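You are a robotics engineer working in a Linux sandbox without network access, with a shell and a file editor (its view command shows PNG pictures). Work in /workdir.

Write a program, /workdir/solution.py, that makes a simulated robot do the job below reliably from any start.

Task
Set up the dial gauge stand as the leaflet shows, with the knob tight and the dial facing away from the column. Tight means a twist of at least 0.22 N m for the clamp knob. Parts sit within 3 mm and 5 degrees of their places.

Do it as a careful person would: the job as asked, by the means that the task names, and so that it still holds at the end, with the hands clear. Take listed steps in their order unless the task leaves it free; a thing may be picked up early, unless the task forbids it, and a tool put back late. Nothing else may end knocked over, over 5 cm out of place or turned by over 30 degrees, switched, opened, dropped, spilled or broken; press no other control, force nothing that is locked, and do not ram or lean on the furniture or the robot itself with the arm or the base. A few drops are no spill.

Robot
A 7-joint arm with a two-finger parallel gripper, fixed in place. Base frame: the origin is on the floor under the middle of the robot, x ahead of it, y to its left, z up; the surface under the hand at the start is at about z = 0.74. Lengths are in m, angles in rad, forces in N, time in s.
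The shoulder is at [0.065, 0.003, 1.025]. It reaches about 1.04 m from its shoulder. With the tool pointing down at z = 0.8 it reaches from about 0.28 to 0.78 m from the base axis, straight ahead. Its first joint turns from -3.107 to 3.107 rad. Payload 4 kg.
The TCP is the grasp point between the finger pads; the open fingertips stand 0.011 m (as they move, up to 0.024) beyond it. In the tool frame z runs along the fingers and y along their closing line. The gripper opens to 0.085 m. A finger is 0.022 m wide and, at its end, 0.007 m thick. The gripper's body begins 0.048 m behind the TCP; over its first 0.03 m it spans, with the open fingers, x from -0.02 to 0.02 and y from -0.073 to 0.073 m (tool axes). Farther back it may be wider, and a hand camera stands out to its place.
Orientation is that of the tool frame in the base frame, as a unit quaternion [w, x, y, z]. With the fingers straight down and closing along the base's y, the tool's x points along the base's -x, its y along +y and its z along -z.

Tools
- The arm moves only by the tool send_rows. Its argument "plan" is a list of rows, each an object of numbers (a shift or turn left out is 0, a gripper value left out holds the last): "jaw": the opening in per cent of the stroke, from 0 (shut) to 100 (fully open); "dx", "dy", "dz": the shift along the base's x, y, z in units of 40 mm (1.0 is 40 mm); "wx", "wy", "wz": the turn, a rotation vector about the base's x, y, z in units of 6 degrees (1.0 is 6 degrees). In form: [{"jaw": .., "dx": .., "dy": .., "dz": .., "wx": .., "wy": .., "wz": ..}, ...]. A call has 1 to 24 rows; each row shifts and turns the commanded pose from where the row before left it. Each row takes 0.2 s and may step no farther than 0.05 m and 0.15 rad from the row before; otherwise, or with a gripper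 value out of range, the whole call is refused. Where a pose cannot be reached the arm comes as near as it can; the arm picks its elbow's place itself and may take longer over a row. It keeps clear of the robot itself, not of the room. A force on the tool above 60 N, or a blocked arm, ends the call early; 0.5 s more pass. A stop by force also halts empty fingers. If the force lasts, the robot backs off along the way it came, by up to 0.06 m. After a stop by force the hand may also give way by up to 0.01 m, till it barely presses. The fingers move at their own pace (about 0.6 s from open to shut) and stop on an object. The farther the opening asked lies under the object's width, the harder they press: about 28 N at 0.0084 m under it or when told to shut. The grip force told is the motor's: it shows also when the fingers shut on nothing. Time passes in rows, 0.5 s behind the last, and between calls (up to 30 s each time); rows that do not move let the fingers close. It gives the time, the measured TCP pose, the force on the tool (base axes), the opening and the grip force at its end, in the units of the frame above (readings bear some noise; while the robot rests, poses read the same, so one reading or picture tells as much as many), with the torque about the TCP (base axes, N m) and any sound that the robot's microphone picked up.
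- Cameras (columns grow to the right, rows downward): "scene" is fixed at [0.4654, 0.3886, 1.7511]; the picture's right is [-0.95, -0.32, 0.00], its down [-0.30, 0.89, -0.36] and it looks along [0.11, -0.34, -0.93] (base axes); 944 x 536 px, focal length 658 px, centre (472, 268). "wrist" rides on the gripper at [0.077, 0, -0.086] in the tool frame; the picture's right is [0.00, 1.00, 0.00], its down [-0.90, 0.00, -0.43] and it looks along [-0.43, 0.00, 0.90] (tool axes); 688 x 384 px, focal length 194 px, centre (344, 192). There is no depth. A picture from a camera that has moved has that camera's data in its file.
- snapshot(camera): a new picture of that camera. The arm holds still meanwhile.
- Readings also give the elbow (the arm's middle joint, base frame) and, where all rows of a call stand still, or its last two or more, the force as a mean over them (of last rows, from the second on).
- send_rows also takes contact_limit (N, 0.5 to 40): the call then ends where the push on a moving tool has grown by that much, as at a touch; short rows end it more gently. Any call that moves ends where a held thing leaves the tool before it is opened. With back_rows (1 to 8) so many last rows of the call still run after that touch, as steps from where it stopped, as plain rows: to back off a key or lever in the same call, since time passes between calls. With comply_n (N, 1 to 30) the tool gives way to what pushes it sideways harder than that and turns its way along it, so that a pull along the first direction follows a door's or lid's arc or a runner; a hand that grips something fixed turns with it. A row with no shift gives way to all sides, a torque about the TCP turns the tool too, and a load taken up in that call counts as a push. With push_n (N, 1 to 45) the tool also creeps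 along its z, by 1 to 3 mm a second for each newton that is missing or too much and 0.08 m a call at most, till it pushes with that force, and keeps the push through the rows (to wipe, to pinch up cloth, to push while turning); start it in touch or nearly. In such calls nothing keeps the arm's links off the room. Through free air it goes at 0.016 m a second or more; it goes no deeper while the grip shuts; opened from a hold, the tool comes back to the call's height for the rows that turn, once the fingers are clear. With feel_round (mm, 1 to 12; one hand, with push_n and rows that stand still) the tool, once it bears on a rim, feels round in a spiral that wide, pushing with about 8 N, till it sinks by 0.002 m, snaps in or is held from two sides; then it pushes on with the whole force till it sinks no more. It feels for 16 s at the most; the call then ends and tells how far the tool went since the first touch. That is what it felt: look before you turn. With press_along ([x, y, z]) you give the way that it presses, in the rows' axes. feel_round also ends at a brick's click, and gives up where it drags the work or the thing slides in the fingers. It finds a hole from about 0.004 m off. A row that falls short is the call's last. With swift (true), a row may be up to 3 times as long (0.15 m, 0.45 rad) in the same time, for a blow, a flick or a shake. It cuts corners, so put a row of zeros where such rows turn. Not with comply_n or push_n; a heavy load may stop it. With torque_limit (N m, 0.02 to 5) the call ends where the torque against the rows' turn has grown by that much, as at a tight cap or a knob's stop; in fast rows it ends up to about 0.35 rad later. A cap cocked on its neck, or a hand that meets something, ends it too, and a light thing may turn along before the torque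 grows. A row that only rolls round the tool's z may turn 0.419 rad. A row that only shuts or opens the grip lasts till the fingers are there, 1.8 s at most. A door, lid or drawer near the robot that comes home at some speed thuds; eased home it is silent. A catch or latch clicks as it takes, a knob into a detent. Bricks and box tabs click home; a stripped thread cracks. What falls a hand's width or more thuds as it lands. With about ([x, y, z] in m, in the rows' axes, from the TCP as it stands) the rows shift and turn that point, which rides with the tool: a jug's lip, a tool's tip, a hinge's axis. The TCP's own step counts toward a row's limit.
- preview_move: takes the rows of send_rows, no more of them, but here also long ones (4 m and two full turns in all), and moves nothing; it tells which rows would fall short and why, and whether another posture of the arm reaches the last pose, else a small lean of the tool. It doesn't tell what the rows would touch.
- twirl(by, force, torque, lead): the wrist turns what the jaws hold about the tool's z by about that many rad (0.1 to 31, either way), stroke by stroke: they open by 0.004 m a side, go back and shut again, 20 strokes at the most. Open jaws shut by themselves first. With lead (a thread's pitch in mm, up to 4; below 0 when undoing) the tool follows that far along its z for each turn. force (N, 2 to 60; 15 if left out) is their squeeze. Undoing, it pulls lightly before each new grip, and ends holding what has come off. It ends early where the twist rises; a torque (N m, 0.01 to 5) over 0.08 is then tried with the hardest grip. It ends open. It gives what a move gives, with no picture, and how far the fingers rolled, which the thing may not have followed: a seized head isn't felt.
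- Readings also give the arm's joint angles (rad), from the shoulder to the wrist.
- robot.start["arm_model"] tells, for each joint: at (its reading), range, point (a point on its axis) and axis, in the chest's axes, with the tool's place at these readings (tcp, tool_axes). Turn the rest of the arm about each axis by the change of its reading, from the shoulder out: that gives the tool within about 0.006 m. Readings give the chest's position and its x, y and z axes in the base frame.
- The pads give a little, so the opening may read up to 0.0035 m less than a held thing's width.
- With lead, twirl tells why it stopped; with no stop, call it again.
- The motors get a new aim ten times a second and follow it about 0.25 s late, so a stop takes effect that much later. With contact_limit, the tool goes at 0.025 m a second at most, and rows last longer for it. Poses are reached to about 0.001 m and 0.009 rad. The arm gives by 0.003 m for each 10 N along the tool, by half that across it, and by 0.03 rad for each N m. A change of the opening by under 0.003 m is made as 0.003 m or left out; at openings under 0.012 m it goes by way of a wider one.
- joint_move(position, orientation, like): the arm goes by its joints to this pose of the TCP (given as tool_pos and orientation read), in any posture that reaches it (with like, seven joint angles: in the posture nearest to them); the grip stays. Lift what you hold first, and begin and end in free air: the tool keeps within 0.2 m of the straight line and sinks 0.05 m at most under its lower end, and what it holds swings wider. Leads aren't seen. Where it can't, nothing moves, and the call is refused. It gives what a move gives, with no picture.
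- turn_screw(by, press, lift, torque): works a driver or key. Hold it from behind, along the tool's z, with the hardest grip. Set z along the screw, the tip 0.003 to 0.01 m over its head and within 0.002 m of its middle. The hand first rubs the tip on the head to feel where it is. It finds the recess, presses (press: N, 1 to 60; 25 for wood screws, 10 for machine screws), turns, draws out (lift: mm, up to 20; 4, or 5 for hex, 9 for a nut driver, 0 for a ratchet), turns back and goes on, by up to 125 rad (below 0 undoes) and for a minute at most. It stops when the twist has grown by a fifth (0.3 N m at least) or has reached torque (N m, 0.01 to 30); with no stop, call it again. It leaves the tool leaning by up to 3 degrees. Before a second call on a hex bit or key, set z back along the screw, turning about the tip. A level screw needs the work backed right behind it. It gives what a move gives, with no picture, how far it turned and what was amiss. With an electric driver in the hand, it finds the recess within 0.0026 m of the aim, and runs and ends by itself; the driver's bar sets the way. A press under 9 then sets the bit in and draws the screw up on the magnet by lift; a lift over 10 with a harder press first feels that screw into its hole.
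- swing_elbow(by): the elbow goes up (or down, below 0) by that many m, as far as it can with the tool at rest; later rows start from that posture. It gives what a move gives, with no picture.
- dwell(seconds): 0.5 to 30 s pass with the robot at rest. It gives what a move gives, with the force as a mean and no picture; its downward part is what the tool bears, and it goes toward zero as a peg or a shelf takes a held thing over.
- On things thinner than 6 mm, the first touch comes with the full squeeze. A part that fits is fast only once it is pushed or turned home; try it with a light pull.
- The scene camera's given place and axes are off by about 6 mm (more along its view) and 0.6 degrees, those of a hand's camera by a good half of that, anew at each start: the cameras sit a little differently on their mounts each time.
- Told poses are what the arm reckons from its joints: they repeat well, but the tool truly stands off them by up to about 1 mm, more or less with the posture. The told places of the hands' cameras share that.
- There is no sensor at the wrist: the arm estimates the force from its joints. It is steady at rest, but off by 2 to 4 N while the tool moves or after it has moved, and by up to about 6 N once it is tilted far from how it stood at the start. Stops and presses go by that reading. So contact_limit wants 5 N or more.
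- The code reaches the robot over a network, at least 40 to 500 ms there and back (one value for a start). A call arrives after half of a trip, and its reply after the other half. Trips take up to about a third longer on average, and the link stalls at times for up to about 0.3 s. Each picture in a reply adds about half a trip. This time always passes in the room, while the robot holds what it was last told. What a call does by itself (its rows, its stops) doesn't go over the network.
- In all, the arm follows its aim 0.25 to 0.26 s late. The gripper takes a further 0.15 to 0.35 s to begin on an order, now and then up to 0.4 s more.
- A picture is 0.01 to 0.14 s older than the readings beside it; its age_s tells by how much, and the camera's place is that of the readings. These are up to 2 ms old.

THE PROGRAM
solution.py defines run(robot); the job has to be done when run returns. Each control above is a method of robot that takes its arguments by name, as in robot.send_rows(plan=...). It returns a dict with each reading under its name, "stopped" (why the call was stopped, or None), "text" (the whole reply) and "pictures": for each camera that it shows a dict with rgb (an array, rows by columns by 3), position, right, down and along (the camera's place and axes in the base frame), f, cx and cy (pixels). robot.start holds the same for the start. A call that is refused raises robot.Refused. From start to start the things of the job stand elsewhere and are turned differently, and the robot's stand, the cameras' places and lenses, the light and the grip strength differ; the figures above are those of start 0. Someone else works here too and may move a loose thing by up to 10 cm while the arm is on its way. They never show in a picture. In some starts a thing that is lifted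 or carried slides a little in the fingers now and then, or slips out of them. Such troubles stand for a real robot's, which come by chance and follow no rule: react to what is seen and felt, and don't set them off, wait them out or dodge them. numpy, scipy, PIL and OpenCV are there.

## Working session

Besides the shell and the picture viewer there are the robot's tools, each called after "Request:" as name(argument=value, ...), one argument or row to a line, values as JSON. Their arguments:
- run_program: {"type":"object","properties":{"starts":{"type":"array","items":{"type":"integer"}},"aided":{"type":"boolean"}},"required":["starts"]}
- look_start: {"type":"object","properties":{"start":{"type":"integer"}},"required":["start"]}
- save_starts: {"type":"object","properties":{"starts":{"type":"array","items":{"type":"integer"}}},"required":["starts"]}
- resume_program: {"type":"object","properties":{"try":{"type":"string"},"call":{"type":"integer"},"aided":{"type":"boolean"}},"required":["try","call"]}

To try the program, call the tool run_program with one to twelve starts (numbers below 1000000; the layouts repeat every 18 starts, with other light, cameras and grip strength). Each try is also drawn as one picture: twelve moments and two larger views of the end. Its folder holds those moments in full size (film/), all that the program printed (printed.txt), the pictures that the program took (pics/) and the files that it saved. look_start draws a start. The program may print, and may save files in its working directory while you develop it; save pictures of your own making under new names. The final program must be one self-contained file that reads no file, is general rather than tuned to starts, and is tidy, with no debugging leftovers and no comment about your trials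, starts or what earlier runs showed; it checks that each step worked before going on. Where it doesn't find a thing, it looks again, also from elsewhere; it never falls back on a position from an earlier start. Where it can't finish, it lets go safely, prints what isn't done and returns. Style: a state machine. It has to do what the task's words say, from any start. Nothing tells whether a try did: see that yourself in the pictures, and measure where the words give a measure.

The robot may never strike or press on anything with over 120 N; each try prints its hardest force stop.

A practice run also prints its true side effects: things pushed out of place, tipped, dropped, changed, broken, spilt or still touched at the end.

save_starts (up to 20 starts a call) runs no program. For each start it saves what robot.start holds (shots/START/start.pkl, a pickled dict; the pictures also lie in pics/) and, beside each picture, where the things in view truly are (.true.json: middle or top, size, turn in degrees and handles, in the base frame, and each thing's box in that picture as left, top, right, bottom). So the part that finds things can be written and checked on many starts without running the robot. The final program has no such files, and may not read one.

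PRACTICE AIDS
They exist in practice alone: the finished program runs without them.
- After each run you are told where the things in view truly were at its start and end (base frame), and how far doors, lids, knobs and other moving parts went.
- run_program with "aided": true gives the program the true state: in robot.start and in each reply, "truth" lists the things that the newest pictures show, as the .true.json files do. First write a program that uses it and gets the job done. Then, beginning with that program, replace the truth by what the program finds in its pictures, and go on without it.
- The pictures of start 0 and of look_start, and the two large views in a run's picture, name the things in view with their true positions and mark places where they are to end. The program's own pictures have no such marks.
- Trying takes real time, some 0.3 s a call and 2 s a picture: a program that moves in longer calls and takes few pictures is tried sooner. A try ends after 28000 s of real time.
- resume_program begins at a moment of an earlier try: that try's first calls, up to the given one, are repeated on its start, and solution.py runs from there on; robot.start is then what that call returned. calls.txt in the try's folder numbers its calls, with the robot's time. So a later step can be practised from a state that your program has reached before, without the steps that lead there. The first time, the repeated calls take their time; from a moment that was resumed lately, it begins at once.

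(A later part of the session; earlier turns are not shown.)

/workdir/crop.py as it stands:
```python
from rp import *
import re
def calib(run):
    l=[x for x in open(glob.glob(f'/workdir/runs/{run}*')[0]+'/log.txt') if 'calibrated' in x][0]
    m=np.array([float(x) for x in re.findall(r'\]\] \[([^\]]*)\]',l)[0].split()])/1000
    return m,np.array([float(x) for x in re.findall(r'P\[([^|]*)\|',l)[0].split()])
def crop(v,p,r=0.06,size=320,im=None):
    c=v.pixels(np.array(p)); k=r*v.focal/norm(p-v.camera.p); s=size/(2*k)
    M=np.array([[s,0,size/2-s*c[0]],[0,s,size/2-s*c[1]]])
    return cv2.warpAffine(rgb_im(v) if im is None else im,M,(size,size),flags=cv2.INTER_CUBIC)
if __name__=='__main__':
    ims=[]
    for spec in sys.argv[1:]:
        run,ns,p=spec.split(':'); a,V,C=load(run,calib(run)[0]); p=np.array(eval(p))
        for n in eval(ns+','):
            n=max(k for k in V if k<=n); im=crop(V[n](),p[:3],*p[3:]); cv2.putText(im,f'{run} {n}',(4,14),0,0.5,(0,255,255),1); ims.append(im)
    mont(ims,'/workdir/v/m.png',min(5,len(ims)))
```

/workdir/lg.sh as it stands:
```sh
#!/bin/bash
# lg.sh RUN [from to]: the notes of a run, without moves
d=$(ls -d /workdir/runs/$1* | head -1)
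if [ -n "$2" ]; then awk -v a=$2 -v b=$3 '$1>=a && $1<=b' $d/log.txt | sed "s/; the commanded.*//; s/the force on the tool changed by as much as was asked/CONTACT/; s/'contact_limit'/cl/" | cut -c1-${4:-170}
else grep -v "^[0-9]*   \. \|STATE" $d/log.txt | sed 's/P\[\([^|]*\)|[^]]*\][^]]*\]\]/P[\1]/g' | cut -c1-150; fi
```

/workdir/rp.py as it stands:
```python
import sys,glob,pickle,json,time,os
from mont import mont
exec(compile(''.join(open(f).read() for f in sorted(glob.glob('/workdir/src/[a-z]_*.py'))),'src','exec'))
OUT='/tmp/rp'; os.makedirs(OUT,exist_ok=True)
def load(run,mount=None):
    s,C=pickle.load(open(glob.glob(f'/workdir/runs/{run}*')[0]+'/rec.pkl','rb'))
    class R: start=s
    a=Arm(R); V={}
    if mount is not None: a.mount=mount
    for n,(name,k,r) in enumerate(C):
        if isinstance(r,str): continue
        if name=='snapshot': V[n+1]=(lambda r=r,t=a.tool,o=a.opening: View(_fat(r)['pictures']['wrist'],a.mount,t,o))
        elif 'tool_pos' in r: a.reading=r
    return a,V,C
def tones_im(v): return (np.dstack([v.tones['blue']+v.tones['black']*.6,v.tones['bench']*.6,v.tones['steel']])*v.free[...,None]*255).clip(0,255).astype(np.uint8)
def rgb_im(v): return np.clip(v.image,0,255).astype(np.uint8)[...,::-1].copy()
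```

```bash
cd /workdir; for s in 38 40 42; do echo == $s; ./lg.sh 022_start$s | grep -v "askew\|on seat\|stand \|held\|align\|seat" | awk '/DROPPED/{f=1} f' | cut -c1-140 | head -70; done
```

```text
== 38
99 DROPPED bracket 0.896 P[0.7025 0.0124 0.8803] [[[0.678 0.12 0.751] -86 0 [0.74 0.762]]]
99 SETBACK the arm was stopped on its way
106 sight gauge bracket 0.7407 P[0.6969 0.1212 0.7399] [0.7407 0 0 0.3726 0 0 0.1357]
111 sight gauge bracket 0.8541 P[0.6968 0.1209 0.7399] [0.8541 0 0.2525 0.1373 0.09969]
113 plan fit 0.0134 P[0.6888 0.1204 0.7669] P[0.7048 -0.0096 0.8589]
117 hover 0.8398 0.2567 [-0.2   0.06  0.  ] -0.05087
121 grasped 0.7347 0.036 [-0.27  0.4  -0.03] [ 0.11  0.12 -0.01]
132 plan fit 0.008659 P[0.5219 -0.1608 0.7699] P[0.7130 -0.0099 0.8839]
137 hover 0.8333 0.5895 [ 0.58 -0.09  0.  ] 0
141 grasped 0.7914 0.036 [-0.53  0.35  0.15] [ 0.03  0.23 -0.05]
149 twirl 15.53 None
150 twirl 12.57 None
151 twirl 5.166 the twist at the wrist rose to the torque asked for
152 twirl 0 the twist at the wrist rose to the torque asked for
155 plan fit 0.007622 P[0.7068 -0.1307 0.8286] P[0.6522 -0.0098 0.8806]
160 hover 0.7121 0.3891 [-0.22 -0.32  0.  ] 0
164 grasped 0.7647 0.0213 [-0.2   0.09 -0.23] [ 0.1  -0.13  0.17]
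169 DROPPED bush 0.2961 P[0.6944 -0.0952 0.8474] [[[0.695 -0.094 0.773] -92 9 [0.757 0.788]]]
169 SETBACK the arm was stopped on its way
176 sight flanged bush 0.5509 P[0.6951 -0.0960 0.8073] [0.1556 0.4419 0 0.08629 0.4618 0 0 0.5509 0 0 0.05979]
180 sight flanged bush 0.6817 P[0.6951 -0.0952 0.8073] [0.2443 0.3048 0 0.2543 0.4749 0 0.2773 0.6817 0 0 0.08303]
184 plan park 24.6 P[0.6951 -0.0952 0.8233] P[0.5400 -0.1800 0.7837]
189 hover 0.386 1.033 [ 0.62 -0.82  0.  ] 0
195 sight flanged bush 0.5916 P[0.6953 -0.0959 0.8073] [0.1342 0.4198 0 0.01723 0.4913 0 0 0.5916 0 0 0.1052]
199 sight flanged bush 0.7157 P[0.6947 -0.0953 0.8073] [0.1902 0.2108 0 0.2005 0.4371 0 0.1897 0.7157 0 0 0.1171]
199 plan park 24.6 P[0.6947 -0.0953 0.8233] P[0.5400 -0.1800 0.7837]
203 hover 0.3856 1.235 [ 0.86 -0.89  0.  ] 0
209 sight flanged bush 0.5801 P[0.6951 -0.0958 0.8073] [0.1568 0.371 0 0.03365 0.4945 0 0 0.5801 0 0 0.1132]
213 sight flanged bush 0.6652 P[0.6950 -0.0954 0.8073] [0.1967 0.2445 0 0.2606 0.4342 0 0.2504 0.6652 0 0 0.07619]
213 plan park 24.6 P[0.6950 -0.0954 0.8233] P[0.5400 -0.1800 0.7837]
217 hover 0.3507 1.253 [ 0.79 -0.97  0.  ] 0
223 sight flanged bush 0.5797 P[0.6953 -0.0957 0.8073] [0.1347 0.4366 0 0.08996 0.4871 0 0.04308 0.5797 0 0 0.1074]
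227 sight flanged bush 0.6505 P[0.6944 -0.0954 0.8073] [0.1669 0.2826 0 0.2185 0.4648 0 0.2559 0.6505 0 0 0.1]
227 plan park 24.6 P[0.6944 -0.0954 0.8233] P[0.5400 -0.1800 0.7837]
231 hover 0.4048 1.567 [ 1.23 -0.96  0.  ] 0
237 sight flanged bush 0.5818 P[0.6953 -0.0959 0.8073] [0 0.3279 0 0.07558 0.4181 0 0 0.5818 0 0 0.1243]
241 sight flanged bush 0.6391 P[0.6953 -0.0959 0.8073] [0.2657 0.2312 0 0.2593 0.4092 0 0.2478 0.6391 0 0 0.1017]
241 plan park 24.6 P[0.6953 -0.0959 0.8233] P[0.5400 -0.1800 0.7837]
245 hover 0.3823 0.2311 [ 0.23 -0.05  0.  ] 0
251 sight flanged bush 0.5693 P[0.6954 -0.0957 0.8073] [0.1572 0.4733 0 0.01458 0.4623 0 0 0.5693 0 0 0.1207]
255 sight flanged bush 0.6694 P[0.6951 -0.0952 0.8073] [0.2026 0.3605 0 0.3277 0.461 0 0.2974 0.6694 0 0 0.09645]
255 plan park 24.6 P[0.6951 -0.0952 0.8233] P[0.5400 -0.1800 0.7837]
259 hover 0.3341 1.072 [ 0.65 -0.85  0.  ] 0
265 sight flanged bush 0.5947 P[0.6953 -0.0959 0.8073] [0.112 0.5153 0 0.03159 0.4748 0 0.02905 0.5947 0 0 0.1039]
269 sight flanged bush 0.7147 P[0.6948 -0.0955 0.8073] [0.2011 0.3659 0 0.2829 0.4909 0 0.2416 0.7147 0 0 0.09234]
269 plan park 24.6 P[0.6948 -0.0955 0.8233] P[0.5400 -0.1800 0.7837]
273 hover 0.4097 1.407 [ 1.04 -0.95  0.  ] 0
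279 sight flanged bush 0.5867 P[0.6954 -0.0960 0.8073] [0.08104 0.4268 0 0.03936 0.512 0 0 0.5867 0 0 0.06897]
283 sight flanged bush 0.7165 P[0.6949 -0.0954 0.8073] [0.215 0.2705 0 0.2934 0.4849 0 0.2363 0.7165 0 0 0.07075]
283 plan park 24.6 P[0.6949 -0.0954 0.8233] P[0.5400 -0.1800 0.7837]
287 hover 0.3432 0.8823 [ 0.46 -0.75  0.  ] 0
293 sight flanged bush 0.5903 P[0.6944 -0.0980 0.8073] [0.1568 0.4499 0 0 0.5283 0 0 0.5903 0 0 0.1082]
297 sight flanged bush 0.6962 P[0.6949 -0.0956 0.8073] [0.2237 0.357 0 0.2536 0.3902 0 0.2456 0.6962 0 0 0.09136]
297 sight gauge rest 0.5463 P[0.7075 -0.1603 0.7399] [0.5463]
297 plan park 24.6 P[0.6949 -0.0956 0.8233] P[0.5400 -0.1800 0.7837]
301 hover 0.3807 0.5387 [ 0.08 -0.53  0.  ] 0
307 sight flanged bush 0.5952 P[0.6951 -0.0958 0.8073] [0.1441 0.4949 0 0.03552 0.4559 0 0 0.5952 0 0 0.07007]
311 sight flanged bush 0.6906 P[0.6951 -0.0952 0.8073] [0.1849 0.3587 0 0.226 0.4724 0 0.1651 0.6906 0 0 0.09587]
311 sight gauge rest 0.6155 P[0.7077 -0.1597 0.7399] [0.6155]
311 plan park 24.6 P[0.6951 -0.0952 0.8233] P[0.5400 -0.1800 0.7837]
315 hover 0.3208 1.565 [ 0.19 -1.55  0.  ] 0
321 sight flanged bush 0.5965 P[0.6951 -0.0959 0.8073] [0.1347 0.4671 0 0.08205 0.4926 0 0 0.5965 0 0 0.1228]
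325 sight flanged bush 0.6692 P[0.6943 -0.0955 0.8073] [0.232 0.3501 0 0.2445 0.428 0 0.2049 0.6692 0 0 0.1051]
325 plan park 24.6 P[0.6943 -0.0955 0.8233] P[0.5400 -0.1800 0.7837]
329 hover 0.3396 1.416 [ 0.89 -1.1   0.  ] 0
335 sight flanged bush 0.591 P[0.6953 -0.0956 0.8073] [0.1663 0.3231 0 0.05431 0.4572 0 0 0.591 0 0 0.1034]
339 sight flanged bush 0.6973 P[0.6950 -0.0953 0.8073] [0.2447 0.2472 0 0.2581 0.4329 0 0.2449 0.6973 0 0 0.09869]
339 plan park 24.6 P[0.6950 -0.0953 0.8233] P[0.5400 -0.1800 0.7837]
343 hover 0.2888 1.523 [ 0.56 -1.42  0.  ] 0
349 sight flanged bush 0.6056 P[0.6951 -0.0960 0.8073] [0.1566 0.5042 0 0 0.5102 0 0 0.6056 0 0 0.1092]
== 40
83 DROPPED sleeve 0.2298 P[0.6050 -0.0761 0.8304] [[[0.605 -0.077 0.766] -26 0 [0.74 0.792]]]
83 SETBACK the arm was stopped on its way
90 sight height sleeve 0.886 P[0.6051 -0.0769 0.7392] [0.886 0.2115 0.09766 0.2758 0.2417 0.4313 0.1143]
90 plan fit 0.0185 P[0.6051 -0.0769 0.7872] P[0.7127 0.0403 0.8272]
94 hover 0.8888 0.9073 [-0.66  0.62  0.  ] 0
98 grasped 0.7505 0.0312 [ 0.2  -0.2   0.43] [ 0.21 -0.14 -0.07]
110 plan fit 0.6482 P[0.7414 0.2542 0.7686] P[0.6903 0.0404 0.8606]
115 hover 0.8458 0.6146 [-0.44 -0.42  0.  ] 0.004973
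119 grasped 0.8208 0.036 [ 0.92 -0.35 -0.21] [-0.01 -0.2   0.04]
124 DROPPED bracket 0.2156 P[0.7573 0.2191 0.8313] [[[0.745 0.208 0.751] -52 0 [0.74 0.762]]]
124 SETBACK the arm was stopped on its way
131 sight gauge bracket 0.9699 P[0.7593 0.2194 0.7392] [0.9699 0 0.4532 0 0.1795]
131 plan fit 0.4099 P[0.7511 0.2130 0.7686] P[0.7023 0.0404 0.8606]
135 hover 0.8884 0.5942 [-0.42 -0.18  0.  ] 0.2582
139 grasped 0.797 0.036 [-0.97  0.02  0.  ] [-0.08 -0.    0.12]
152 plan park 0.7484 P[0.7958 0.0935 0.7687] P[0.5200 0.1962 0.7687]
157 hover 0.7143 0.4764 [-0.48 -0.01  0.  ] 0
161 grasped 0.7072 0.0351 [-0.04  0.2   0.04] [-0.23 -0.18 -0.03]
174 sight clamp knob 0.8519 P[0.5191 0.2006 0.7392] [0.8519 0.1553 0.5981 0.1693 0.527 0.1432 0.4295 0.1496 0]
174 plan fit 0.01782 P[0.5191 0.2006 0.7692] P[0.7107 0.0402 0.8832]
178 hover 0.7906 0.531 [-0.45 -0.29  0.  ] 0
182 grasped 0.6745 0.036 [-0.43 -0.02  0.66] [-0.03  0.11  0.09]
187 DROPPED knob 0.1033 P[0.5459 0.1884 0.8209] [[[0.528 0.224 0.751] -69 0 [0.74 0.762]]]
187 SETBACK the arm was stopped on its way
194 sight clamp knob 0.9214 P[0.5276 0.2237 0.7392] [0.9214 0.1997 0.6825 0.1976 0.5331 0.2636 0.5508 0.1127 0]
194 plan fit 0.01442 P[0.5276 0.2237 0.7692] P[0.7107 0.0402 0.8832]
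198 hover 0.7495 0.2888 [-0.22 -0.18  0.  ] 0
202 grasped 0.674 0.0356 [-0.08 -0.21  0.36] [-0.08 -0.14  0.2 ]
212 twirl 15.53 None
213 twirl 12.57 None
214 twirl 5.149 the twist at the wrist rose to the torque asked for
215 twirl 0.017 the twist at the wrist rose to the torque asked for
218 plan fit 0.3818 P[0.7519 -0.1082 0.8292] P[0.6493 0.0406 0.8812]
223 hover 0.7344 0.298 [-0.3  -0.03  0.  ] 0
227 grasped 0.7091 0.022 [-0.23  0.36  0.15] [-0.06 -0.09 -0.15]
232 DROPPED bush 0.4579 P[0.7161 -0.0357 0.8588] [[[0.717 -0.049 0.75] -43 84 [0.736 0.764]]]
232 SETBACK the arm was stopped on its way
240 sight flanged bush 0.4526 P[0.6993 -0.0599 0.7461] [0.2582 0 0 0.4526 0 0 0.244 0 0 0 0.1481]
245 sight flanged bush 0.4536 P[0.7177 -0.0368 0.7461] [0.3518 0 0 0.4536 0 0 0.4303 0.1479 0 0 0.1292]
252 sight flanged bush 0.4701 P[0.7177 -0.0368 0.7461] [0.217 0 0 0.4701 0 0 0.4673 0.1134 0 0 0.09566]
261 sight setting cylinder 0.6698 P[0.7504 -0.0992 0.8057] [0 0 0.5 0 0.06409 0.6698 0.1618]
266 sight setting cylinder 0.4673 P[0.7527 -0.1453 0.8057] [0.03045 0.2347 0.4369 0.0556 0.2558 0.4673 0.2368]
270 sight setting cylinder 0.4876 P[0.7597 -0.1537 0.7932] [0 0.2005 0.4876 0.05319 0.2099 0.4724 0.03274]
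274 sight setting cylinder 0.4898 P[0.7597 -0.1537 0.7932] [0 0.2165 0.4898 0.06529 0.2073 0.4739 0.03274]
279 sight setting cylinder 0.4999 P[0.7549 -0.1467 0.8057] [0.2223 0.2271 0.4314 0.2002 0.4243 0.4999 0.4009]
283 sight setting cylinder 0.4912 P[0.7742 -0.1470 0.8057] [0.1901 0.3155 0.444 0.1966 0.402 0.4912 0.4009]
285 sight setting cylinder 0.4904 P[0.7536 -0.1169 0.7932] [0.1901 0.3155 0.4904 0.1966 0.4039 0.4883 0.4009]
285 sight flanged bush 0.4058 P[0.7153 -0.0607 0.7392] [0.4058 0]
285 plan fit 2.551 P[0.7330 -0.1114 0.8185] P[0.6315 0.0403 0.8185]
289 hover 0.1481 6.144 [-5.63  2.47  0.  ] 0
295 sight setting cylinder 0.5 P[0.7694 -0.1129 0.8057] [0.09337 0.1365 0.4526 0.2904 0.1708 0.5 0.1623]
299 sight setting cylinder 0.493 P[0.7608 -0.1538 0.7932] [0.2022 0.1745 0.493 0.3017 0.1817 0.4729 0.3115]
303 sight setting cylinder 0.4998 P[0.7604 -0.1158 0.8057] [0.2022 0.2351 0.4926 0.3017 0.2626 0.4998 0.3115]
303 sight flanged bush 0.3071 P[0.7216 -0.0574 0.7392] [0.3071 0]
303 plan fit 2.388 P[0.7535 -0.1355 0.8247] P[0.6338 0.0403 0.8141]
307 hover 0.2112 5.049 [-0.62  3.17  0.  ] 8.701
312 sight setting cylinder 0.4797 P[0.6538 0.0424 0.7932] [0 0.2678 0.4392 0.1203 0.3432 0.4753 0.4797]
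316 sight setting cylinder 0.4932 P[0.7466 -0.1340 0.8057] [0 0.2145 0.4932 0 0.3197 0.4932 0.4797]
318 sight setting cylinder 0.4986 P[0.7580 -0.1481 0.8057] [0 0.2148 0.4927 0 0.335 0.4986 0.4797]
318 sight flanged bush 0.409 P[0.7167 -0.0576 0.7392] [0.409 0]
318 plan fit 1.986 P[0.7543 -0.1275 0.8247] P[0.6338 0.0403 0.8141]
323 hover 0.2743 4.925 [-2.79 -3.83  0.  ] 0.4753
329 sight setting cylinder 0.4952 P[0.7706 -0.1554 0.8057] [0.2282 0.2742 0.4414 0.2207 0.3345 0.4952 0.08263]
333 sight setting cylinder 0.4985 P[0.7569 -0.1419 0.8057] [0.2674 0.298 0.4922 0.2576 0.4248 0.4985 0.08263]
335 sight setting cylinder 0.4935 P[0.7547 -0.1308 0.8057] [0.2674 0.298 0.4765 0.2576 0.3182 0.4935 0.08263]
335 sight flanged bush 0.441 P[0.7164 -0.0599 0.7392] [0.441 0]
335 plan fit 1.986 P[0.7545 -0.1296 0.8247] P[0.6338 0.0403 0.8141]
340 hover 0.2714 4.029 [-3.47  1.56  0.  ] 0.562
345 sight setting cylinder 0.485 P[0.7556 -0.1193 0.7932] [0.1817 0.2612 0.485 0.1599 0.3591 0.4723 0.2903]
349 sight setting cylinder 0.5 P[0.7726 -0.1470 0.8057] [0.1907 0.2979 0.4867 0.182 0.3988 0.5 0.2903]
== 42
137 DROPPED knob 0.9131 P[0.7032 0.1515 0.8891] [[[-0.127 0.518 0.036] 171 90 [0.01 0.061]]]
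137 SETBACK the arm was stopped on its way
144 sight clamp knob 0.3366 P[0.6456 0.1633 0.7889] [0 0.2906 0 0.3366 0 0.2712 0 0.3012 0.2138]
149 sight clamp knob 0.2623 P[0.6774 0.1230 0.7793] [0 0.2623 0 0.1647 0 0.2062 0 0.1405 0.204]
154 sight clamp knob 0.2623 P[0.6774 0.1230 0.7793] [0 0.2623 0 0.194 0 0.1862 0 0.1418 0.204]
169 sight clamp knob 0.7326 P[0.6849 0.1574 0.7966] [0.3994 0.3817 0 0.2661 0.2986 0 0.3525 0.7326 0 0.325 0.2905 0 0.2677]
174 sight clamp knob 0.2809 P[0.7122 0.1391 0.8615] [0 0.1643 0 0.2219 0 0.1713 0 0.226 0.2809]
179 sight clamp knob 0.2283 P[0.6759 0.1227 0.7793] [0 0.2283 0 0.1663 0 0.2038 0 0.1001 0.1702]
184 sight clamp knob 0.2377 P[0.6759 0.1227 0.7793] [0 0.2377 0 0.2132 0 0.2038 0 0.188 0.1702]
189 sight clamp knob 0.366 P[0.6843 0.1251 0.7793] [0 0.366 0 0.2789 0 0.2264 0 0.1955 0.2308]
194 sight clamp knob 0.2192 P[0.7122 0.1391 0.8594] [0 0.2027 0 0.1542 0 0.1954 0 0.1447 0.2192]
199 sight clamp knob 0.2192 P[0.7122 0.1391 0.8594] [0 0.2027 0 0.2087 0 0.1958 0 0.2104 0.2192]
204 sight clamp knob 0 None [0 0 0 0 0 0 0 0 0]
208 sight clamp knob 0 None [0 0 0 0 0 0 0 0 0]
213 sight clamp knob 0 None [0 0 0 0 0 0 0 0 0]
220 sight clamp knob 0.2714 P[0.7122 0.1391 0.8552] [0 0.07657 0 0.09035 0 0.1932 0 0.06442 0.2714]
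224 sight clamp knob 0.2756 P[0.7122 0.1391 0.8553] [0 0 0 0.0328 0 0.1929 0 0.05474 0.2756]
224 sight clamp knob 0.2756 P[0.7122 0.1391 0.8553] [0 0 0 0.0328 0 0.1929 0 0.05474 0.2756]
231 sight clamp knob 0.3501 P[0.7225 0.1038 0.7793] [0 0.3501 0 0 0.2342 0 0 0.3049 0 0 0.2478 0 0.2126]
237 sight clamp knob 0.3034 P[0.6918 0.1150 0.7793] [0 0.3034 0 0 0.2152 0 0 0.3024 0 0 0.2917 0 0.2126]
239 sight clamp knob 0.3278 P[0.7117 0.1110 0.7966] [0 0.3034 0 0 0.2161 0 0 0.3278 0 0 0.2956 0 0.2445]
255 sight clamp knob 0.6063 P[0.6722 0.1488 0.7966] [0.3533 0.4194 0 0.2738 0.2436 0 0.4279 0.6063 0 0.3743 0.3025 0 0.1938]
260 sight clamp knob 0.2579 P[0.6442 0.1576 0.7889] [0 0.1601 0 0.2579 0 0.2332 0 0.2178 0.2291]
265 sight clamp knob 0.1975 P[0.7122 0.1391 0.8594] [0 0.1444 0 0.1154 0 0.1247 0 0.07243 0.1975]
271 sight clamp knob 0.2924 P[0.6801 0.1225 0.7793] [0 0.2924 0 0.1701 0 0.1729 0 0.1751 0.1975]
276 sight clamp knob 0.383 P[0.6818 0.1255 0.7793] [0 0.383 0 0.2823 0 0.3709 0 0.2399 0.2079]
281 sight clamp knob 0.2061 P[0.7122 0.1391 0.8616] [0 0.1811 0 0.143 0 0.09968 0 0.1579 0.2061]
286 sight clamp knob 0.2426 P[0.6432 0.1556 0.7889] [0 0.2141 0 0.2426 0 0.09968 0 0.2411 0.2061]
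291 sight clamp knob 0 None [0 0 0 0 0 0 0 0 0]
295 sight clamp knob 0 None [0 0 0 0 0 0 0 0 0]
300 sight clamp knob 0 None [0 0 0 0 0 0 0 0 0]
307 sight clamp knob 0.3953 P[0.7122 0.1391 0.8553] [0 0.01451 0 0.1156 0 0.09364 0 0 0.3953]
311 sight clamp knob 0.3141 P[0.7122 0.1391 0.8557] [0 0 0 0.2092 0 0.1997 0 0.1259 0.3141]
311 sight clamp knob 0.3141 P[0.7122 0.1391 0.8557] [0 0 0 0.2092 0 0.1997 0 0.1259 0.3141]
318 sight clamp knob 0.3813 P[0.7118 0.1112 0.7966] [0 0.3496 0 0 0.2164 0 0 0.3813 0 0 0.3246 0 0.2062]
324 sight clamp knob 0.3323 P[0.6998 0.0890 0.7966] [0 0.3265 0 0 0.2493 0 0 0.3323 0 0 0.2477 0 0.2062]
326 sight clamp knob 0.3323 P[0.6998 0.0890 0.7966] [0 0.3214 0 0 0.2546 0 0 0.3323 0 0 0.2519 0 0.231]
342 sight clamp knob 0.5852 P[0.6713 0.1493 0.7966] [0.4278 0.3888 0 0.2855 0.2802 0 0.371 0.5852 0 0.4021 0.1699 0 0.2637]
347 sight clamp knob 0.3791 P[0.6848 0.1251 0.7793] [0 0.3791 0 0.3002 0 0.2922 0 0.2214 0.219]
352 sight clamp knob 0.2327 P[0.7421 0.1533 0.8011] [0 0.109 0 0.09352 0 0.1134 0 0.2327 0.1583]
358 sight clamp knob 0.3252 P[0.6781 0.1220 0.7793] [0 0.3252 0 0.1613 0 0.1344 0 0.1095 0.1583]
363 sight clamp knob 0.3393 P[0.6842 0.1248 0.7793] [0 0.3393 0 0.2505 0 0.287 0 0.2047 0.2612]
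368 sight clamp knob 0.2211 P[0.7122 0.1391 0.8615] [0 0.1434 0 0.09007 0 0.06372 0 0.1335 0.2211]
373 sight clamp knob 0.2211 P[0.7122 0.1391 0.8615] [0 0.1434 0 0.1667 0 0.08456 0 0.1673 0.2211]
378 sight clamp knob 0 None [0 0 0 0 0 0 0 0 0]
382 sight clamp knob 0 None [0 0 0 0 0 0 0 0 0]
387 sight clamp knob 0 None [0 0 0 0 0 0 0 0 0]
394 sight clamp knob 0.3267 P[0.7122 0.1391 0.8553] [0 0.1243 0 0.188 0 0.2987 0 0.1188 0.3267]
398 sight clamp knob 0.3524 P[0.7122 0.1391 0.8553] [0 0 0 0.1146 0 0.1897 0 0.1913 0.3524]
398 sight clamp knob 0.3524 P[0.7122 0.1391 0.8553] [0 0 0 0.1146 0 0.1897 0 0.1913 0.3524]
404 sight clamp knob 0.4195 P[0.6445 0.1638 0.7889] [0 0.06486 0 0.4195 0 0.2333 0 0.225 0.2343]
408 sight clamp knob 0.2343 P[0.7122 0.1391 0.8613] [0 0 0 0 0 0.08604 0 0.2187 0.2343]
412 sight clamp knob 0.2412 P[0.7122 0.1391 0.8613] [0 0 0 0.1597 0 0.1439 0 0.071 0.2412]
417 sight clamp knob 0.3003 P[0.6927 0.1150 0.7793] [0 0.3003 0 0 0.2067 0 0 0.2116 0 0 0.2892 0 0.1936]
423 sight clamp knob 0.3293 P[0.7191 0.1141 0.7966] [0 0.2928 0 0 0.2856 0 0 0.3293 0 0 0.2842 0 0.1936]
425 sight clamp knob 0.3293 P[0.7191 0.1141 0.7966] [0 0.2928 0 0 0.2916 0 0 0.3293 0 0 0.2856 0 0.1392]
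427 cpu 870.7
```

```bash
cd /workdir && tail -5 runs/022_start51/log.txt | cut -c1-200; cat runs/022_start51/printed.txt | tail; ls runs/022_start51; tail -3 runs/022_start51/calls.txt
```

```text
211 STATE ALIGN dial gauge
212 held 0.7877 0.3225 7.211 [ 4.09 -0.4  -0.04] [ 2.98 -1.44 -0.94]
212 stand 0.6991 [-0.51 -1.03  0.  ] 0.2948
212 align [ 4.29 -0.1  64.19] [ 2.99 -1.43 -1.07]
213   . send_rows 4x[-4.  -0.  -8.2] {'contact_limit': 8} [0.632 -0.1641 0.96] F [-1 -0.5 1.6] w 0.0551 39.5 t 620.2 
calls.txt
film
film.png
log.txt
ov
pics
printed.txt
solution.py
211 612.7 s snapshot
212 620.2 s send_rows
213 620.3 s snapshot
```

```bash
cd /workdir && dmesg 2>/dev/null | tail -8; ls -la --time-style=full-iso runs/022_start5[0-3]/ | grep -v "^d"; for s in 38 40 41 42 43 46 48 49 50 52 53; do tail -1 runs/022_start$s/log.txt; done; cat /sys/fs/cgroup/memory.events /sys/fs/cgroup/memory.max /sys/fs/cgroup/memory.peak 2>/dev/null; df -h /workdir
```

```text
runs/022_start50/:
total 26936
-rw-r--r--  1 agent agent     7300 1970-01-01 00:00:00.000000000 +0000 calls.txt
-rw-r--r--  1 agent agent  1210687 1970-01-01 00:00:00.000000000 +0000 film.png
-rw-r--r--  1 agent agent    40173 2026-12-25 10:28:42.708597601 +0000 log.txt
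-rw-r--r--  1 agent agent       21 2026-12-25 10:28:42.708597601 +0000 printed.txt
-rw-r--r--  1 agent agent 26197785 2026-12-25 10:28:42.868597594 +0000 rec.pkl
-rw-r--r--  1 agent agent    91982 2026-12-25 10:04:06.009579970 +0000 solution.py

runs/022_start51/:
total 1316
-rw-r--r--  1 agent agent    4500 1970-01-01 00:00:00.000000000 +0000 calls.txt
-rw-r--r--  1 agent agent 1191322 1970-01-01 00:00:00.000000000 +0000 film.png
-rw-r--r--  1 agent agent   25568 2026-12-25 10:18:56.521794914 +0000 log.txt
-rw-r--r--  1 agent agent       0 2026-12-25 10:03:56.982952814 +0000 printed.txt
-rw-r--r--  1 agent agent   91982 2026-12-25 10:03:56.415776992 +0000 solution.py

runs/022_start52/:
total 48100
-rw-r--r--  1 agent agent    12131 1970-01-01 00:00:00.000000000 +0000 calls.txt
-rw-r--r--  1 agent agent  1181960 1970-01-01 00:00:00.000000000 +0000 film.png
-rw-r--r--  1 agent agent    75122 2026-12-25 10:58:51.012516392 +0000 log.txt
-rw-r--r--  1 agent agent       64 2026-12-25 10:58:20.123622237 +0000 printed.txt
-rw-r--r--  1 agent agent 47845159 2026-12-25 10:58:51.092516388 +0000 rec.pkl
-rw-r--r--  1 agent agent    91982 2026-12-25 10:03:25.144723401 +0000 solution.py

runs/022_start53/:
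total 26864
-rw-r--r--  1 agent agent     5694 1970-01-01 00:00:00.000000000 +0000 calls.txt
-rw-r--r--  1 agent agent  1272704 1970-01-01 00:00:00.000000000 +0000 film.png
-rw-r--r--  1 agent agent    32121 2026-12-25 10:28:05.332599279 +0000 log.txt
-rw-r--r--  1 agent agent       21 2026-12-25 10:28:05.324599280 +0000 printed.txt
-rw-r--r--  1 agent agent 26068996 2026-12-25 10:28:05.440599274 +0000 rec.pkl
-rw-r--r--  1 agent agent    91982 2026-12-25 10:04:47.161636034 +0000 solution.py
393 cpu 255.3
583 cpu 1145
512 cpu 367.3
427 cpu 870.7
241 cpu 57.42
514 cpu 1086
513 cpu 269
334 cpu 153.1
342 cpu 75.25
550 cpu 549.3
268 cpu 80.76
Filesystem      Size  Used Avail Use% Mounted on
/dev/vda        252G  4.7G   77G   6% /
```

```bash
cd /workdir && for s in 41 46 52; do echo == $s; ./lg.sh 022_start$s | grep -v "askew\|on seat\|stand \|held\|align\|seat" | tac | sed '/DROPPED/q' | tac | cut -c1-140 | head -50; done
```

```text
== 41
290 DROPPED gauge 0.5345 P[0.7765 0.0450 0.9061] [[[0.803 0.047 0.75] -46 90 [0.74 0.76]]]
290 SETBACK the arm was stopped on its way
297 sight dial gauge 0.6757 P[0.8169 0.0636 0.7591] [0.6517 0.113 0 0.6757 0.2224 0 0.3254]
297 SETBACK there is no way to take it
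305 sight dial gauge 0.648 P[0.8193 0.0617 0.7394] [0.648 0 0.04367 0.6417 0 0.1485 0.08078]
305 push P[0.7822 -0.0026 0.7706] [14.   24.25  0.  ]
321 sight dial gauge 0.625 P[0.8188 0.0633 0.7591] [0.5604 0 0.1115 0.625 0 0 0.0566]
321 push P[0.7816 -0.0010 0.7706] [14.   24.25  0.  ]
337 sight dial gauge 0.6511 P[0.8192 0.0630 0.7394] [0.6511 0 0 0.6108 0 0.1395 0.03741]
337 push P[0.7858 0.0050 0.7706] [14.   24.25  0.  ]
352 sight dial gauge 0.663 P[0.8199 0.0733 0.7394] [0.663 0 0 0.657 0.1347 0 0.04522]
352 push P[0.7791 0.0026 0.7706] [14.   24.25  0.  ]
367 sight dial gauge 0.6641 P[0.8217 0.0719 0.7394] [0.6641 0 0.1001 0.6419 0 0.2096 0.1098]
367 push P[0.7847 0.0078 0.7706] [14.   24.25  0.  ]
382 sight dial gauge 0.6478 P[0.8216 0.0748 0.7394] [0.6478 0 0.07935 0.6176 0 0.1615 0.08913]
382 push P[0.7810 0.0045 0.7706] [14.   24.25  0.  ]
397 sight dial gauge 0.6658 P[0.8216 0.0747 0.7394] [0.6658 0 0.6141 0 0.06444]
397 push P[0.7845 0.0104 0.7706] [14.   24.25  0.  ]
412 sight dial gauge 0.6715 P[0.8217 0.0778 0.7394] [0.6715 0 0.6561 0 0.07184]
412 push P[0.7811 0.0075 0.7706] [14.   24.25  0.  ]
427 sight dial gauge 0.6488 P[0.8208 0.0775 0.7591] [0.6295 0 0.6488 0 0.05837]
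427 push P[0.7802 0.0072 0.7706] [14.   24.25  0.  ]
442 sight dial gauge 0.6281 P[0.8197 0.0776 0.7394] [0.6281 0 0.6242 0 0.04339]
442 push P[0.7790 0.0071 0.7706] [14.   24.25  0.  ]
457 sight dial gauge 0.6548 P[0.8218 0.0770 0.7394] [0.6548 0 0.6255 0 0.04979]
457 push P[0.7846 0.0127 0.7706] [14.   24.25  0.  ]
472 sight dial gauge 0.6675 P[0.8217 0.0789 0.7394] [0.6675 0 0.6186 0 0.05539]
472 push P[0.7811 0.0087 0.7706] [14.   24.25  0.  ]
487 sight dial gauge 0.6659 P[0.8217 0.0783 0.7394] [0.6659 0 0.6323 0 0.04647]
487 push P[0.7846 0.0140 0.7706] [14.   24.25  0.  ]
502 sight dial gauge 0.6285 P[0.8215 0.0806 0.7394] [0.6285 0 0.5925 0 0.06285]
502 SETBACK there is no way to take it
510 sight dial gauge 0.6608 P[0.8219 0.0806 0.7394] [0.6608 0 0.1921 0.6437 0 0.1464 0.06389]
512 cpu 367.3
== 46
177 DROPPED knob 0.732 P[0.7093 -0.0807 0.8744] [[[0.711 -0.068 0.798] -8 90 [0.773 0.823]]]
177 SETBACK the arm was stopped on its way
184 sight clamp knob 0.3751 P[0.6939 -0.0489 0.7964] [0 0.2861 0 0.1173 0.3159 0 0 0.3751 0 0 0.2307 0 0.09871]
188 sight clamp knob 0.3271 P[0.7270 -0.0437 0.7964] [0 0.2368 0 0 0.2798 0 0 0.3271 0 0 0.1799 0 0.1631]
195 sight clamp knob 0.2747 P[0.6954 -0.0661 0.7964] [0 0.2125 0 0 0.2522 0 0 0.2747 0 0 0.2725 0 0.1389]
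210 sight clamp knob 0.4756 P[0.7077 -0.0511 0.7791] [0.2345 0.4756 0 0.2509 0.3645 0 0.3152 0.4243 0 0.2716 0.3274 0 0.2385]
215 sight clamp knob 0.2769 P[0.7024 -0.0371 0.7964] [0 0.2333 0 0 0.229 0 0 0.2769 0 0 0.1794 0 0.1702]
220 sight clamp knob 0.2594 P[0.6964 -0.0538 0.7964] [0 0.2176 0 0 0.2023 0 0 0.2594 0 0 0.2465 0 0.2422]
225 sight clamp knob 0.3307 P[0.7177 -0.0595 0.7888] [0 0.2525 0 0 0.3307 0 0 0.2344 0 0 0.2409 0 0.2239]
230 sight clamp knob 0.3603 P[0.6925 -0.0700 0.7964] [0 0.3323 0 0 0.353 0 0 0.3603 0 0 0.208 0 0.2861]
235 sight clamp knob 0.3414 P[0.7148 -0.0750 0.7964] [0 0.2901 0 0 0.3312 0 0 0.3414 0 0 0.2641 0 0.1651]
240 sight clamp knob 0.4217 P[0.7060 -0.0792 0.7964] [0 0.3335 0 0 0.3451 0 0 0.4217 0 0 0.3428 0 0.1621]
245 sight clamp knob 0.4287 P[0.6959 -0.0532 0.7964] [0 0.2865 0 0 0.3857 0 0 0.4287 0 0 0.282 0 0.1256]
249 sight clamp knob 0.3167 P[0.6853 -0.0289 0.7791] [0 0.3167 0 0 0.2476 0 0 0.2721 0 0 0.2187 0 0.1833]
255 sight clamp knob 0.3167 P[0.6922 -0.0529 0.7964] [0 0.2508 0 0 0.3052 0 0 0.3167 0 0 0.2504 0 0.1631]
260 sight clamp knob 0.3278 P[0.7087 -0.0717 0.8009] [0 0.3035 0 0 0.236 0 0 0.2746 0 0 0.3278 0 0.1643]
265 sight clamp knob 0.3302 P[0.7129 -0.0101 0.8596] [0 0.2752 0 0 0.2763 0 0 0.3205 0 0 0.2663 0 0.3302]
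267 sight clamp knob 0.362 P[0.7234 -0.0369 0.7791] [0 0.362 0 0 0.236 0 0 0.2628 0 0 0.201 0 0.3302]
273 sight clamp knob 0.2898 P[0.7187 -0.0599 0.7888] [0 0.2411 0 0 0.2898 0 0 0.2868 0 0 0.1844 0 0.1223]
277 sight clamp knob 0.2602 P[0.7142 -0.0584 0.7888] [0 0.2283 0 0 0.2602 0 0 0.2131 0 0 0.2361 0 0.1582]
283 sight clamp knob 0.3354 P[0.7142 -0.0584 0.7888] [0 0.2072 0 0 0.3354 0 0 0.2831 0 0 0.274 0 0.145]
291 sight clamp knob 0.2732 P[0.6946 0.0002 0.8009] [0 0 0 0.1454 0 0.1746 0 0.2732 0.1784]
296 sight clamp knob 0.1834 P[0.6642 0.0573 0.7964] [0 0.1727 0 0.1146 0 0.1834 0 0.1307 0.1791]
296 sight clamp knob 0.1834 P[0.6642 0.0573 0.7964] [0 0.1727 0 0.1146 0 0.1834 0 0.1307 0.1791]
302 sight clamp knob 0.1382 P[0.7273 -0.0288 0.7964] [0 0.1162 0 0 0.1092 0 0 0.1382 0 0 0.1007 0 0.08963]
308 sight clamp knob 0.1378 P[0.7129 -0.0101 0.8555] [0 0.1162 0 0 0 0 0 0.122 0 0 0 0 0.1378]
310 sight clamp knob 0.1801 P[0.7387 -0.0415 0.7964] [0 0.1757 0 0 0 0 0 0.1801 0 0 0 0 0.1717]
326 sight clamp knob 0.439 P[0.7011 -0.0423 0.7964] [0.2195 0.3985 0 0.2528 0.2944 0 0.2825 0.439 0 0.2795 0.3182 0 0.2568]
331 sight clamp knob 0.3991 P[0.7174 -0.0615 0.7888] [0.1174 0.3432 0 0.07713 0.3991 0 0.1396 0.3803 0 0 0.2975 0 0.1585]
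335 sight clamp knob 0.3019 P[0.6957 -0.0512 0.7964] [0 0.2389 0 0 0.2764 0 0 0.3019 0 0 0.255 0 0.1601]
341 sight clamp knob 0.3043 P[0.6964 -0.0596 0.7964] [0 0.2466 0 0 0.3037 0 0 0.3043 0 0 0.304 0 0.1601]
346 sight clamp knob 0.3989 P[0.7121 -0.0570 0.7888] [0.1296 0.3897 0 0.1269 0.3989 0 0.1624 0.3582 0 0 0.3565 0 0.2626]
351 sight clamp knob 0.3592 P[0.7185 -0.0709 0.8009] [0 0.3219 0 0 0.3023 0 0 0.3034 0 0 0.3592 0 0.1382]
356 sight clamp knob 0.3321 P[0.7168 -0.0711 0.8009] [0 0.3196 0 0.0475 0.3228 0 0.0721 0.3103 0 0.1075 0.3321 0 0.1382]
361 sight clamp knob 0.279 P[0.6777 0.0080 0.7964] [0 0.2402 0 0 0.2286 0 0 0.279 0 0 0.2433 0 0.126]
366 sight clamp knob 0.2549 P[0.7129 -0.0101 0.8593] [0 0.2231 0 0 0.2286 0 0 0.2389 0 0 0.2408 0 0.2549]
368 sight clamp knob 0.2911 P[0.7092 -0.0827 0.7791] [0 0.2911 0 0 0.2844 0 0 0.2713 0 0 0.2286 0 0.2549]
377 sight clamp knob 0.2192 P[0.6891 0.0285 0.7964] [0 0 0 0.1004 0 0.2192 0 0.16 0.1779]
381 sight clamp knob 0.2789 P[0.6896 0.0275 0.7964] [0 0.1757 0 0.06396 0 0.2789 0 0.1193 0.2019]
381 sight clamp knob 0.2789 P[0.6896 0.0275 0.7964] [0 0.1757 0 0.06396 0 0.2789 0 0.1193 0.2019]
387 sight clamp knob 0.2243 P[0.7276 -0.0314 0.7964] [0 0.06403 0 0 0 0 0 0.2243 0 0 0.09583 0 0.1218]
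393 sight clamp knob 0.1196 P[0.7099 -0.0491 0.7964] [0 0.08679 0 0 0 0 0 0.1196 0 0 0 0 0.1182]
395 sight clamp knob 0.1845 P[0.7129 -0.0101 0.8566] [0 0.1111 0 0 0 0 0 0.1257 0 0 0 0 0.1845]
411 sight clamp knob 0.4826 P[0.6898 -0.0574 0.7964] [0.109 0.4055 0 0 0.3379 0 0.2396 0.4826 0 0.1777 0.3665 0 0.2399]
416 sight clamp knob 0.3057 P[0.6848 -0.0272 0.7791] [0 0.3057 0 0 0.2208 0 0 0.2673 0 0 0.2353 0 0.1399]
422 sight clamp knob 0.3307 P[0.6934 -0.0566 0.7964] [0 0.1694 0 0 0.2759 0 0 0.3307 0 0 0.2666 0 0.1823]
427 sight clamp knob 0.3319 P[0.7174 -0.0596 0.7888] [0 0.187 0 0 0.3319 0 0 0.298 0 0 0.2637 0 0.1798]
432 sight clamp knob 0.4343 P[0.7042 -0.0590 0.8009] [0 0.2617 0 0 0.3349 0 0 0.3235 0 0 0.4343 0 0.3065]
437 sight clamp knob 0.3381 P[0.6948 -0.0656 0.7964] [0 0.301 0 0 0.308 0 0 0.3381 0 0 0.2721 0 0.154]
442 sight clamp knob 0.4032 P[0.7057 -0.0789 0.7964] [0 0.3402 0 0 0.3607 0 0 0.4032 0 0 0.3237 0 0.154]
== 52
363 DROPPED gauge 0.2621 P[0.8350 -0.1871 0.8223] [[[0.77 -0.14 0.75] 142 90 [0.74 0.76]]]
363 SETBACK the arm was stopped on its way
370 sight dial gauge 0.6632 P[0.7830 -0.1218 0.7396] [0.6632 0.3204 0.6506 0.2914 0]
375 sight dial gauge 0.6664 P[0.7831 -0.1226 0.7593] [0.5798 0.1115 0.1019 0.6664 0.1938 0.1968 0]
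375 plan park 9.593 P[0.7811 -0.1223 0.7645] P[0.5590 -0.0617 0.7645]
380 hover 0.7941 0.5947 [ 0.41 -0.01  0.  ] -0.3178
380 dial -0.9032 0.63 62
380 plan park 2.198 P[0.7815 -0.1223 0.7648] P[0.5600 -0.0580 0.7648]
385 hover 0.52 1.867 [-1.05 -0.04  0.  ] 1.384
385 dial 0.9226 0.6375 62
389 grasped 0.5805 0.0559 [-0.84 -0.73  0.37] [-0.   -0.03 -5.23]
402 sight dial gauge 0.5879 P[0.5597 -0.0595 0.7593] [0.5757 0 0.2996 0.5879 0 0.2897 0]
407 sight dial gauge 0.6555 P[0.5599 -0.0588 0.7396] [0.6555 0 0.2164 0.6021 0 0.2749 0]
407 plan fit 1.613 P[0.5599 -0.0588 0.7630] P[0.6893 0.0907 0.8936]
412 hover 0.523 0.733 [-0.47 -0.51  0.  ] 0.02932
412 dial 0.8664 0.7486 62
416 grasped 0.4711 0.0559 [ 0.25 -0.7  -0.26] [-0.25 -0.06  0.63]
431 dial 0.6882 1.005 62
431 plan fit 2.57 P[0.7028 0.0941 0.9069] P[0.7025 0.0872 0.9065]
434 hover 0.5948 0.8163 [0.43 0.06 0.  ] 0.6848
434 dial -0.4193 0.8766 62
438 grasped 0.5226 0.0559 [-0.63  0.15  1.08] [-0.05  0.2   0.79]
449 sight dial gauge 0.3426 P[0.7106 0.0964 0.8914] [0 0 0 0 0 0 0.3426]
453 sight dial gauge 0.3092 P[0.7107 0.0963 0.8915] [0 0 0 0 0 0 0.3092]
457 sight dial gauge 0.3092 P[0.7107 0.0963 0.8915] [0 0 0 0 0 0 0.3092]
457 SETBACK there is no way to take it
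462 sight dial gauge 0.2747 P[0.7107 0.0963 0.8957] [0 0 0 0 0 0 0.2747]
466 sight dial gauge 0.3157 P[0.7107 0.0963 0.8907] [0 0 0 0 0 0 0.3157]
470 sight dial gauge 0.3157 P[0.7107 0.0963 0.8907] [0 0 0 0 0 0 0.3157]
470 SETBACK there is no way to take it
475 sight dial gauge 0.2637 P[0.7106 0.0964 0.8961] [0 0 0 0 0 0 0.2637]
479 sight dial gauge 0.314 P[0.7107 0.0963 0.8971] [0 0 0 0 0 0 0.314]
483 sight dial gauge 0.314 P[0.7107 0.0963 0.8971] [0 0 0 0 0 0 0.314]
483 SETBACK there is no way to take it
488 sight dial gauge 0.2907 P[0.7108 0.0962 0.8954] [0 0 0 0 0 0 0.2907]
492 sight dial gauge 0.3152 P[0.7107 0.0963 0.8972] [0 0 0 0 0 0 0.3152]
496 sight dial gauge 0.3152 P[0.7107 0.0963 0.8972] [0 0 0 0 0 0 0.3152]
496 SETBACK there is no way to take it
501 sight dial gauge 0.2363 P[0.7106 0.0965 0.8957] [0 0 0 0 0 0 0.2363]
505 sight dial gauge 0.3188 P[0.7107 0.0963 0.8974] [0 0 0 0 0 0 0.3188]
509 sight dial gauge 0.3188 P[0.7107 0.0963 0.8974] [0 0 0 0 0 0 0.3188]
509 SETBACK there is no way to take it
514 sight dial gauge 0.2831 P[0.7107 0.0963 0.8957] [0 0 0 0 0 0 0.2831]
518 sight dial gauge 0.3308 P[0.7107 0.0962 0.8969] [0 0 0 0 0 0 0.3308]
522 sight dial gauge 0.3308 P[0.7107 0.0962 0.8969] [0 0 0 0 0 0 0.3308]
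522 SETBACK there is no way to take it
527 sight dial gauge 0.2651 P[0.7108 0.0962 0.8957] [0 0 0 0 0 0 0.2651]
531 sight dial gauge 0.3185 P[0.7107 0.0963 0.8973] [0 0 0 0 0 0 0.3185]
535 sight dial gauge 0.3185 P[0.7107 0.0963 0.8973] [0 0 0 0 0 0 0.3185]
535 SETBACK there is no way to take it
```

```bash
cd /workdir && for r in runs/022*; do echo $r $(grep -h " dial [-0-9]" $r/log.txt | awk '{printf "%s:%.2f/%.2f ", $1,$3,$4}'); done; ./lg.sh 022_start40 252 258 | grep -v "  \. "; python crop.py "022_start52:380,385,412,431:0.78,-0.122,0.755" "022_start52:412,:0.56,-0.059,0.755" "022_start52:431,434:0.70,0.09,0.895" "022_start40:256,:0.653,0.04,0.80" "022_start46:181,184,187:0.711,-0.068,0.798"
```

```text
runs/022_start38
runs/022_start40
runs/022_start41 281:0.80/0.41
runs/022_start42
runs/022_start43 222:0.86/0.54 241:0.72/0.59
runs/022_start46
runs/022_start48 473:0.96/0.27 494:0.54/0.39 513:0.67/0.43
runs/022_start49 211:0.57/0.66 265:0.57/0.57 315:0.57/0.57 334:0.63/0.47
runs/022_start50 294:0.88/0.34 321:0.88/0.35 342:0.70/0.35
runs/022_start51 181:0.87/0.55 201:0.57/0.73
runs/022_start52 354:0.87/0.50 380:-0.90/0.63 385:0.92/0.64 412:0.87/0.75 431:0.69/1.00 434:-0.42/0.88
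runs/022_start53 246:0.87/0.24 268:0.70/0.27
252 on seat flanged bush 0.09566 [ 0.    0.   -0.37] [0. 0. 0.]
252 sight flanged bush 0.4701 P[0.7177 -0.0368 0.7461|x [-0.01 -0.2  -0.98] z [-0.03 -0.98  0.2 ]] [0.217 0 0 0.4701 0 0 0.4673 0.1134 0 0 0.09566]
252   askew 0.8696 0.3909 -2.348 P[0.7187 -0.0424 0.7648|x [-0.3   0.72 -0.62] z [-0.05 -0.66 -0.75]]
252   askew 0.4155 0.6614 -0.08323 P[0.7162 -0.0346 0.7502|x [0.67 0.03 0.75] z [ 0.02 -1.    0.02]]
252   askew 0.3892 0.3642 -0.1551 P[0.7170 -0.0441 0.7684|x [-0.2   0.83 -0.52] z [ 0.02 -0.52 -0.85]]
252   askew 0.6196 0.4302 -5.208 P[0.7166 -0.0403 0.7611|x [-0.33  0.65 -0.68] z [ 0.04 -0.71 -0.7 ]]
252   askew 0.2665 0.6554 0.001783 P[0.7162 -0.0348 0.7498|x [0.79 0.04 0.61] z [ 0.02 -1.    0.04]]
252   askew 0.7603 0.3892 -2.344 P[0.7176 -0.0429 0.7658|x [-0.15  0.81 -0.56] z [-0.02 -0.57 -0.82]]
252   askew 0.4126 0.6565 -0.09873 P[0.7162 -0.0346 0.7502|x [0.65 0.03 0.76] z [ 0.02 -1.    0.02]]
252   askew 0.2907 0.4294 -7.035 P[0.7179 -0.0582 0.7613|x [ 0.48 -0.73 -0.49] z [ 0.01  0.56 -0.83]]
252 STATE CHOOSE flanged bush
252 STATE VERIFY flanged bush
255 STATE CHECK setting cylinder
256 stand 0.7296 [ 0.84 -0.64  0.  ] 0.06281
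256 on seat setting cylinder 0.4668 [-9.97 -4.22  0.  ] [0. 0. 0.]
256 STATE INSPECT setting cylinderTraceback (most recent call last):
  File "/workdir/crop.py", line 15, in <module>
    for n in eval(ns+','):
             ~~~~^^^^^^^^
  File "<string>", line 1
    412,,
        ^
SyntaxError: invalid syntax
```

View /workdir/v/m.png

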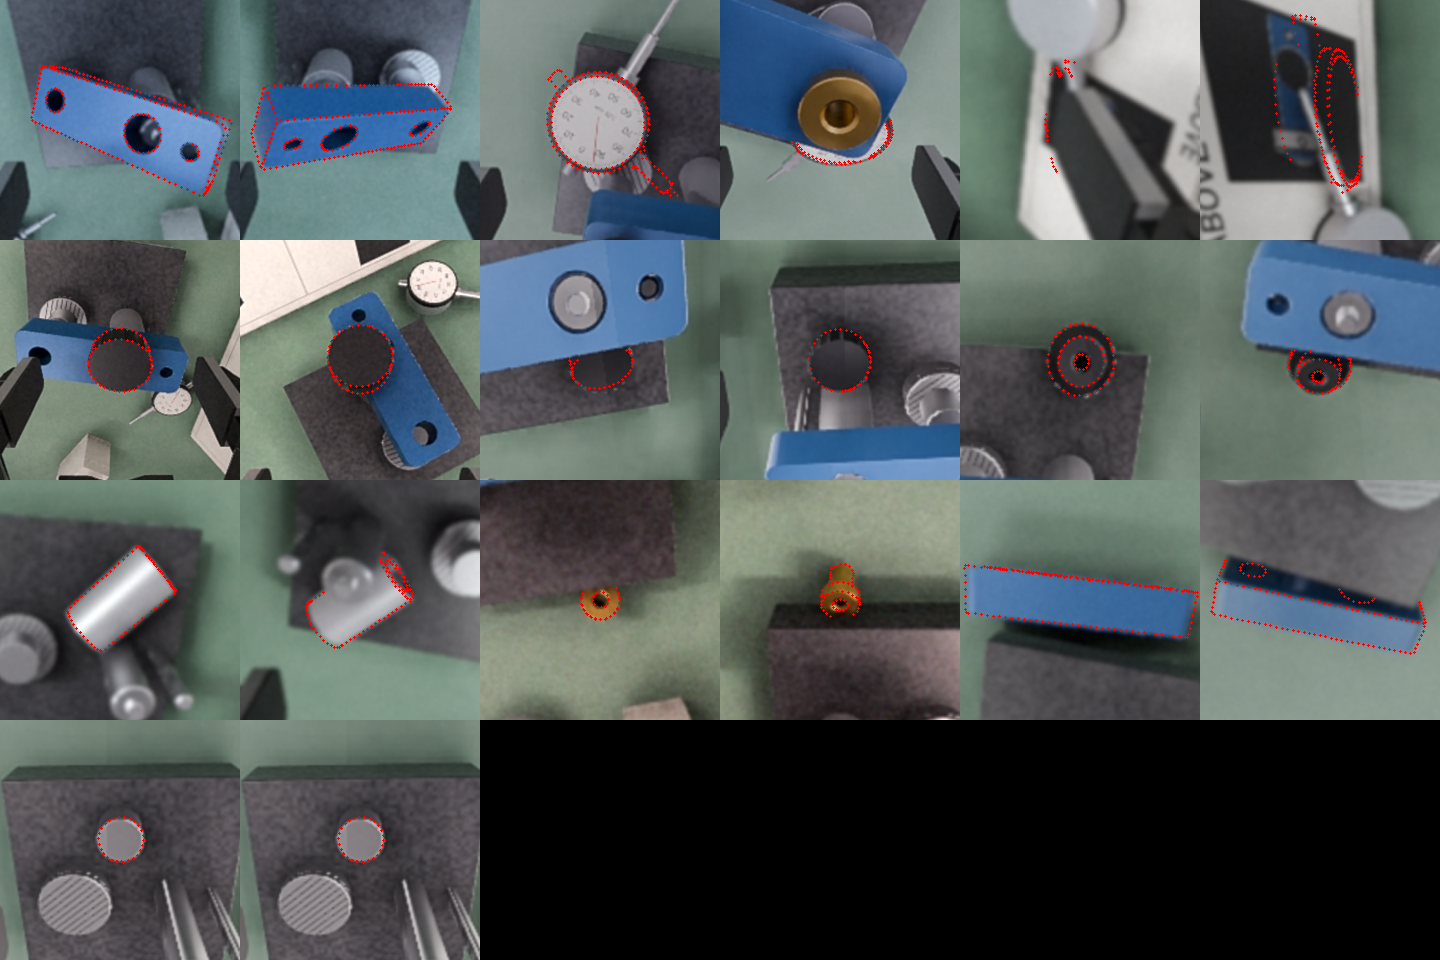

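```bash
cd /workdir && python crop.py "022_start52:380,385:0.78,-0.122,0.755" "022_start52:412:0.56,-0.059,0.755" "022_start52:431,434:0.70,0.09,0.895" "022_start40:256:0.653,0.04,0.80" "022_start46:181,184,187,195:0.711,-0.068,0.798" "022_start40:237,240,245,249,252:0.717,-0.049,0.75,0.04"; ls runs/022_start40/ov | grep 256
```

```text
256_check.jpg
```

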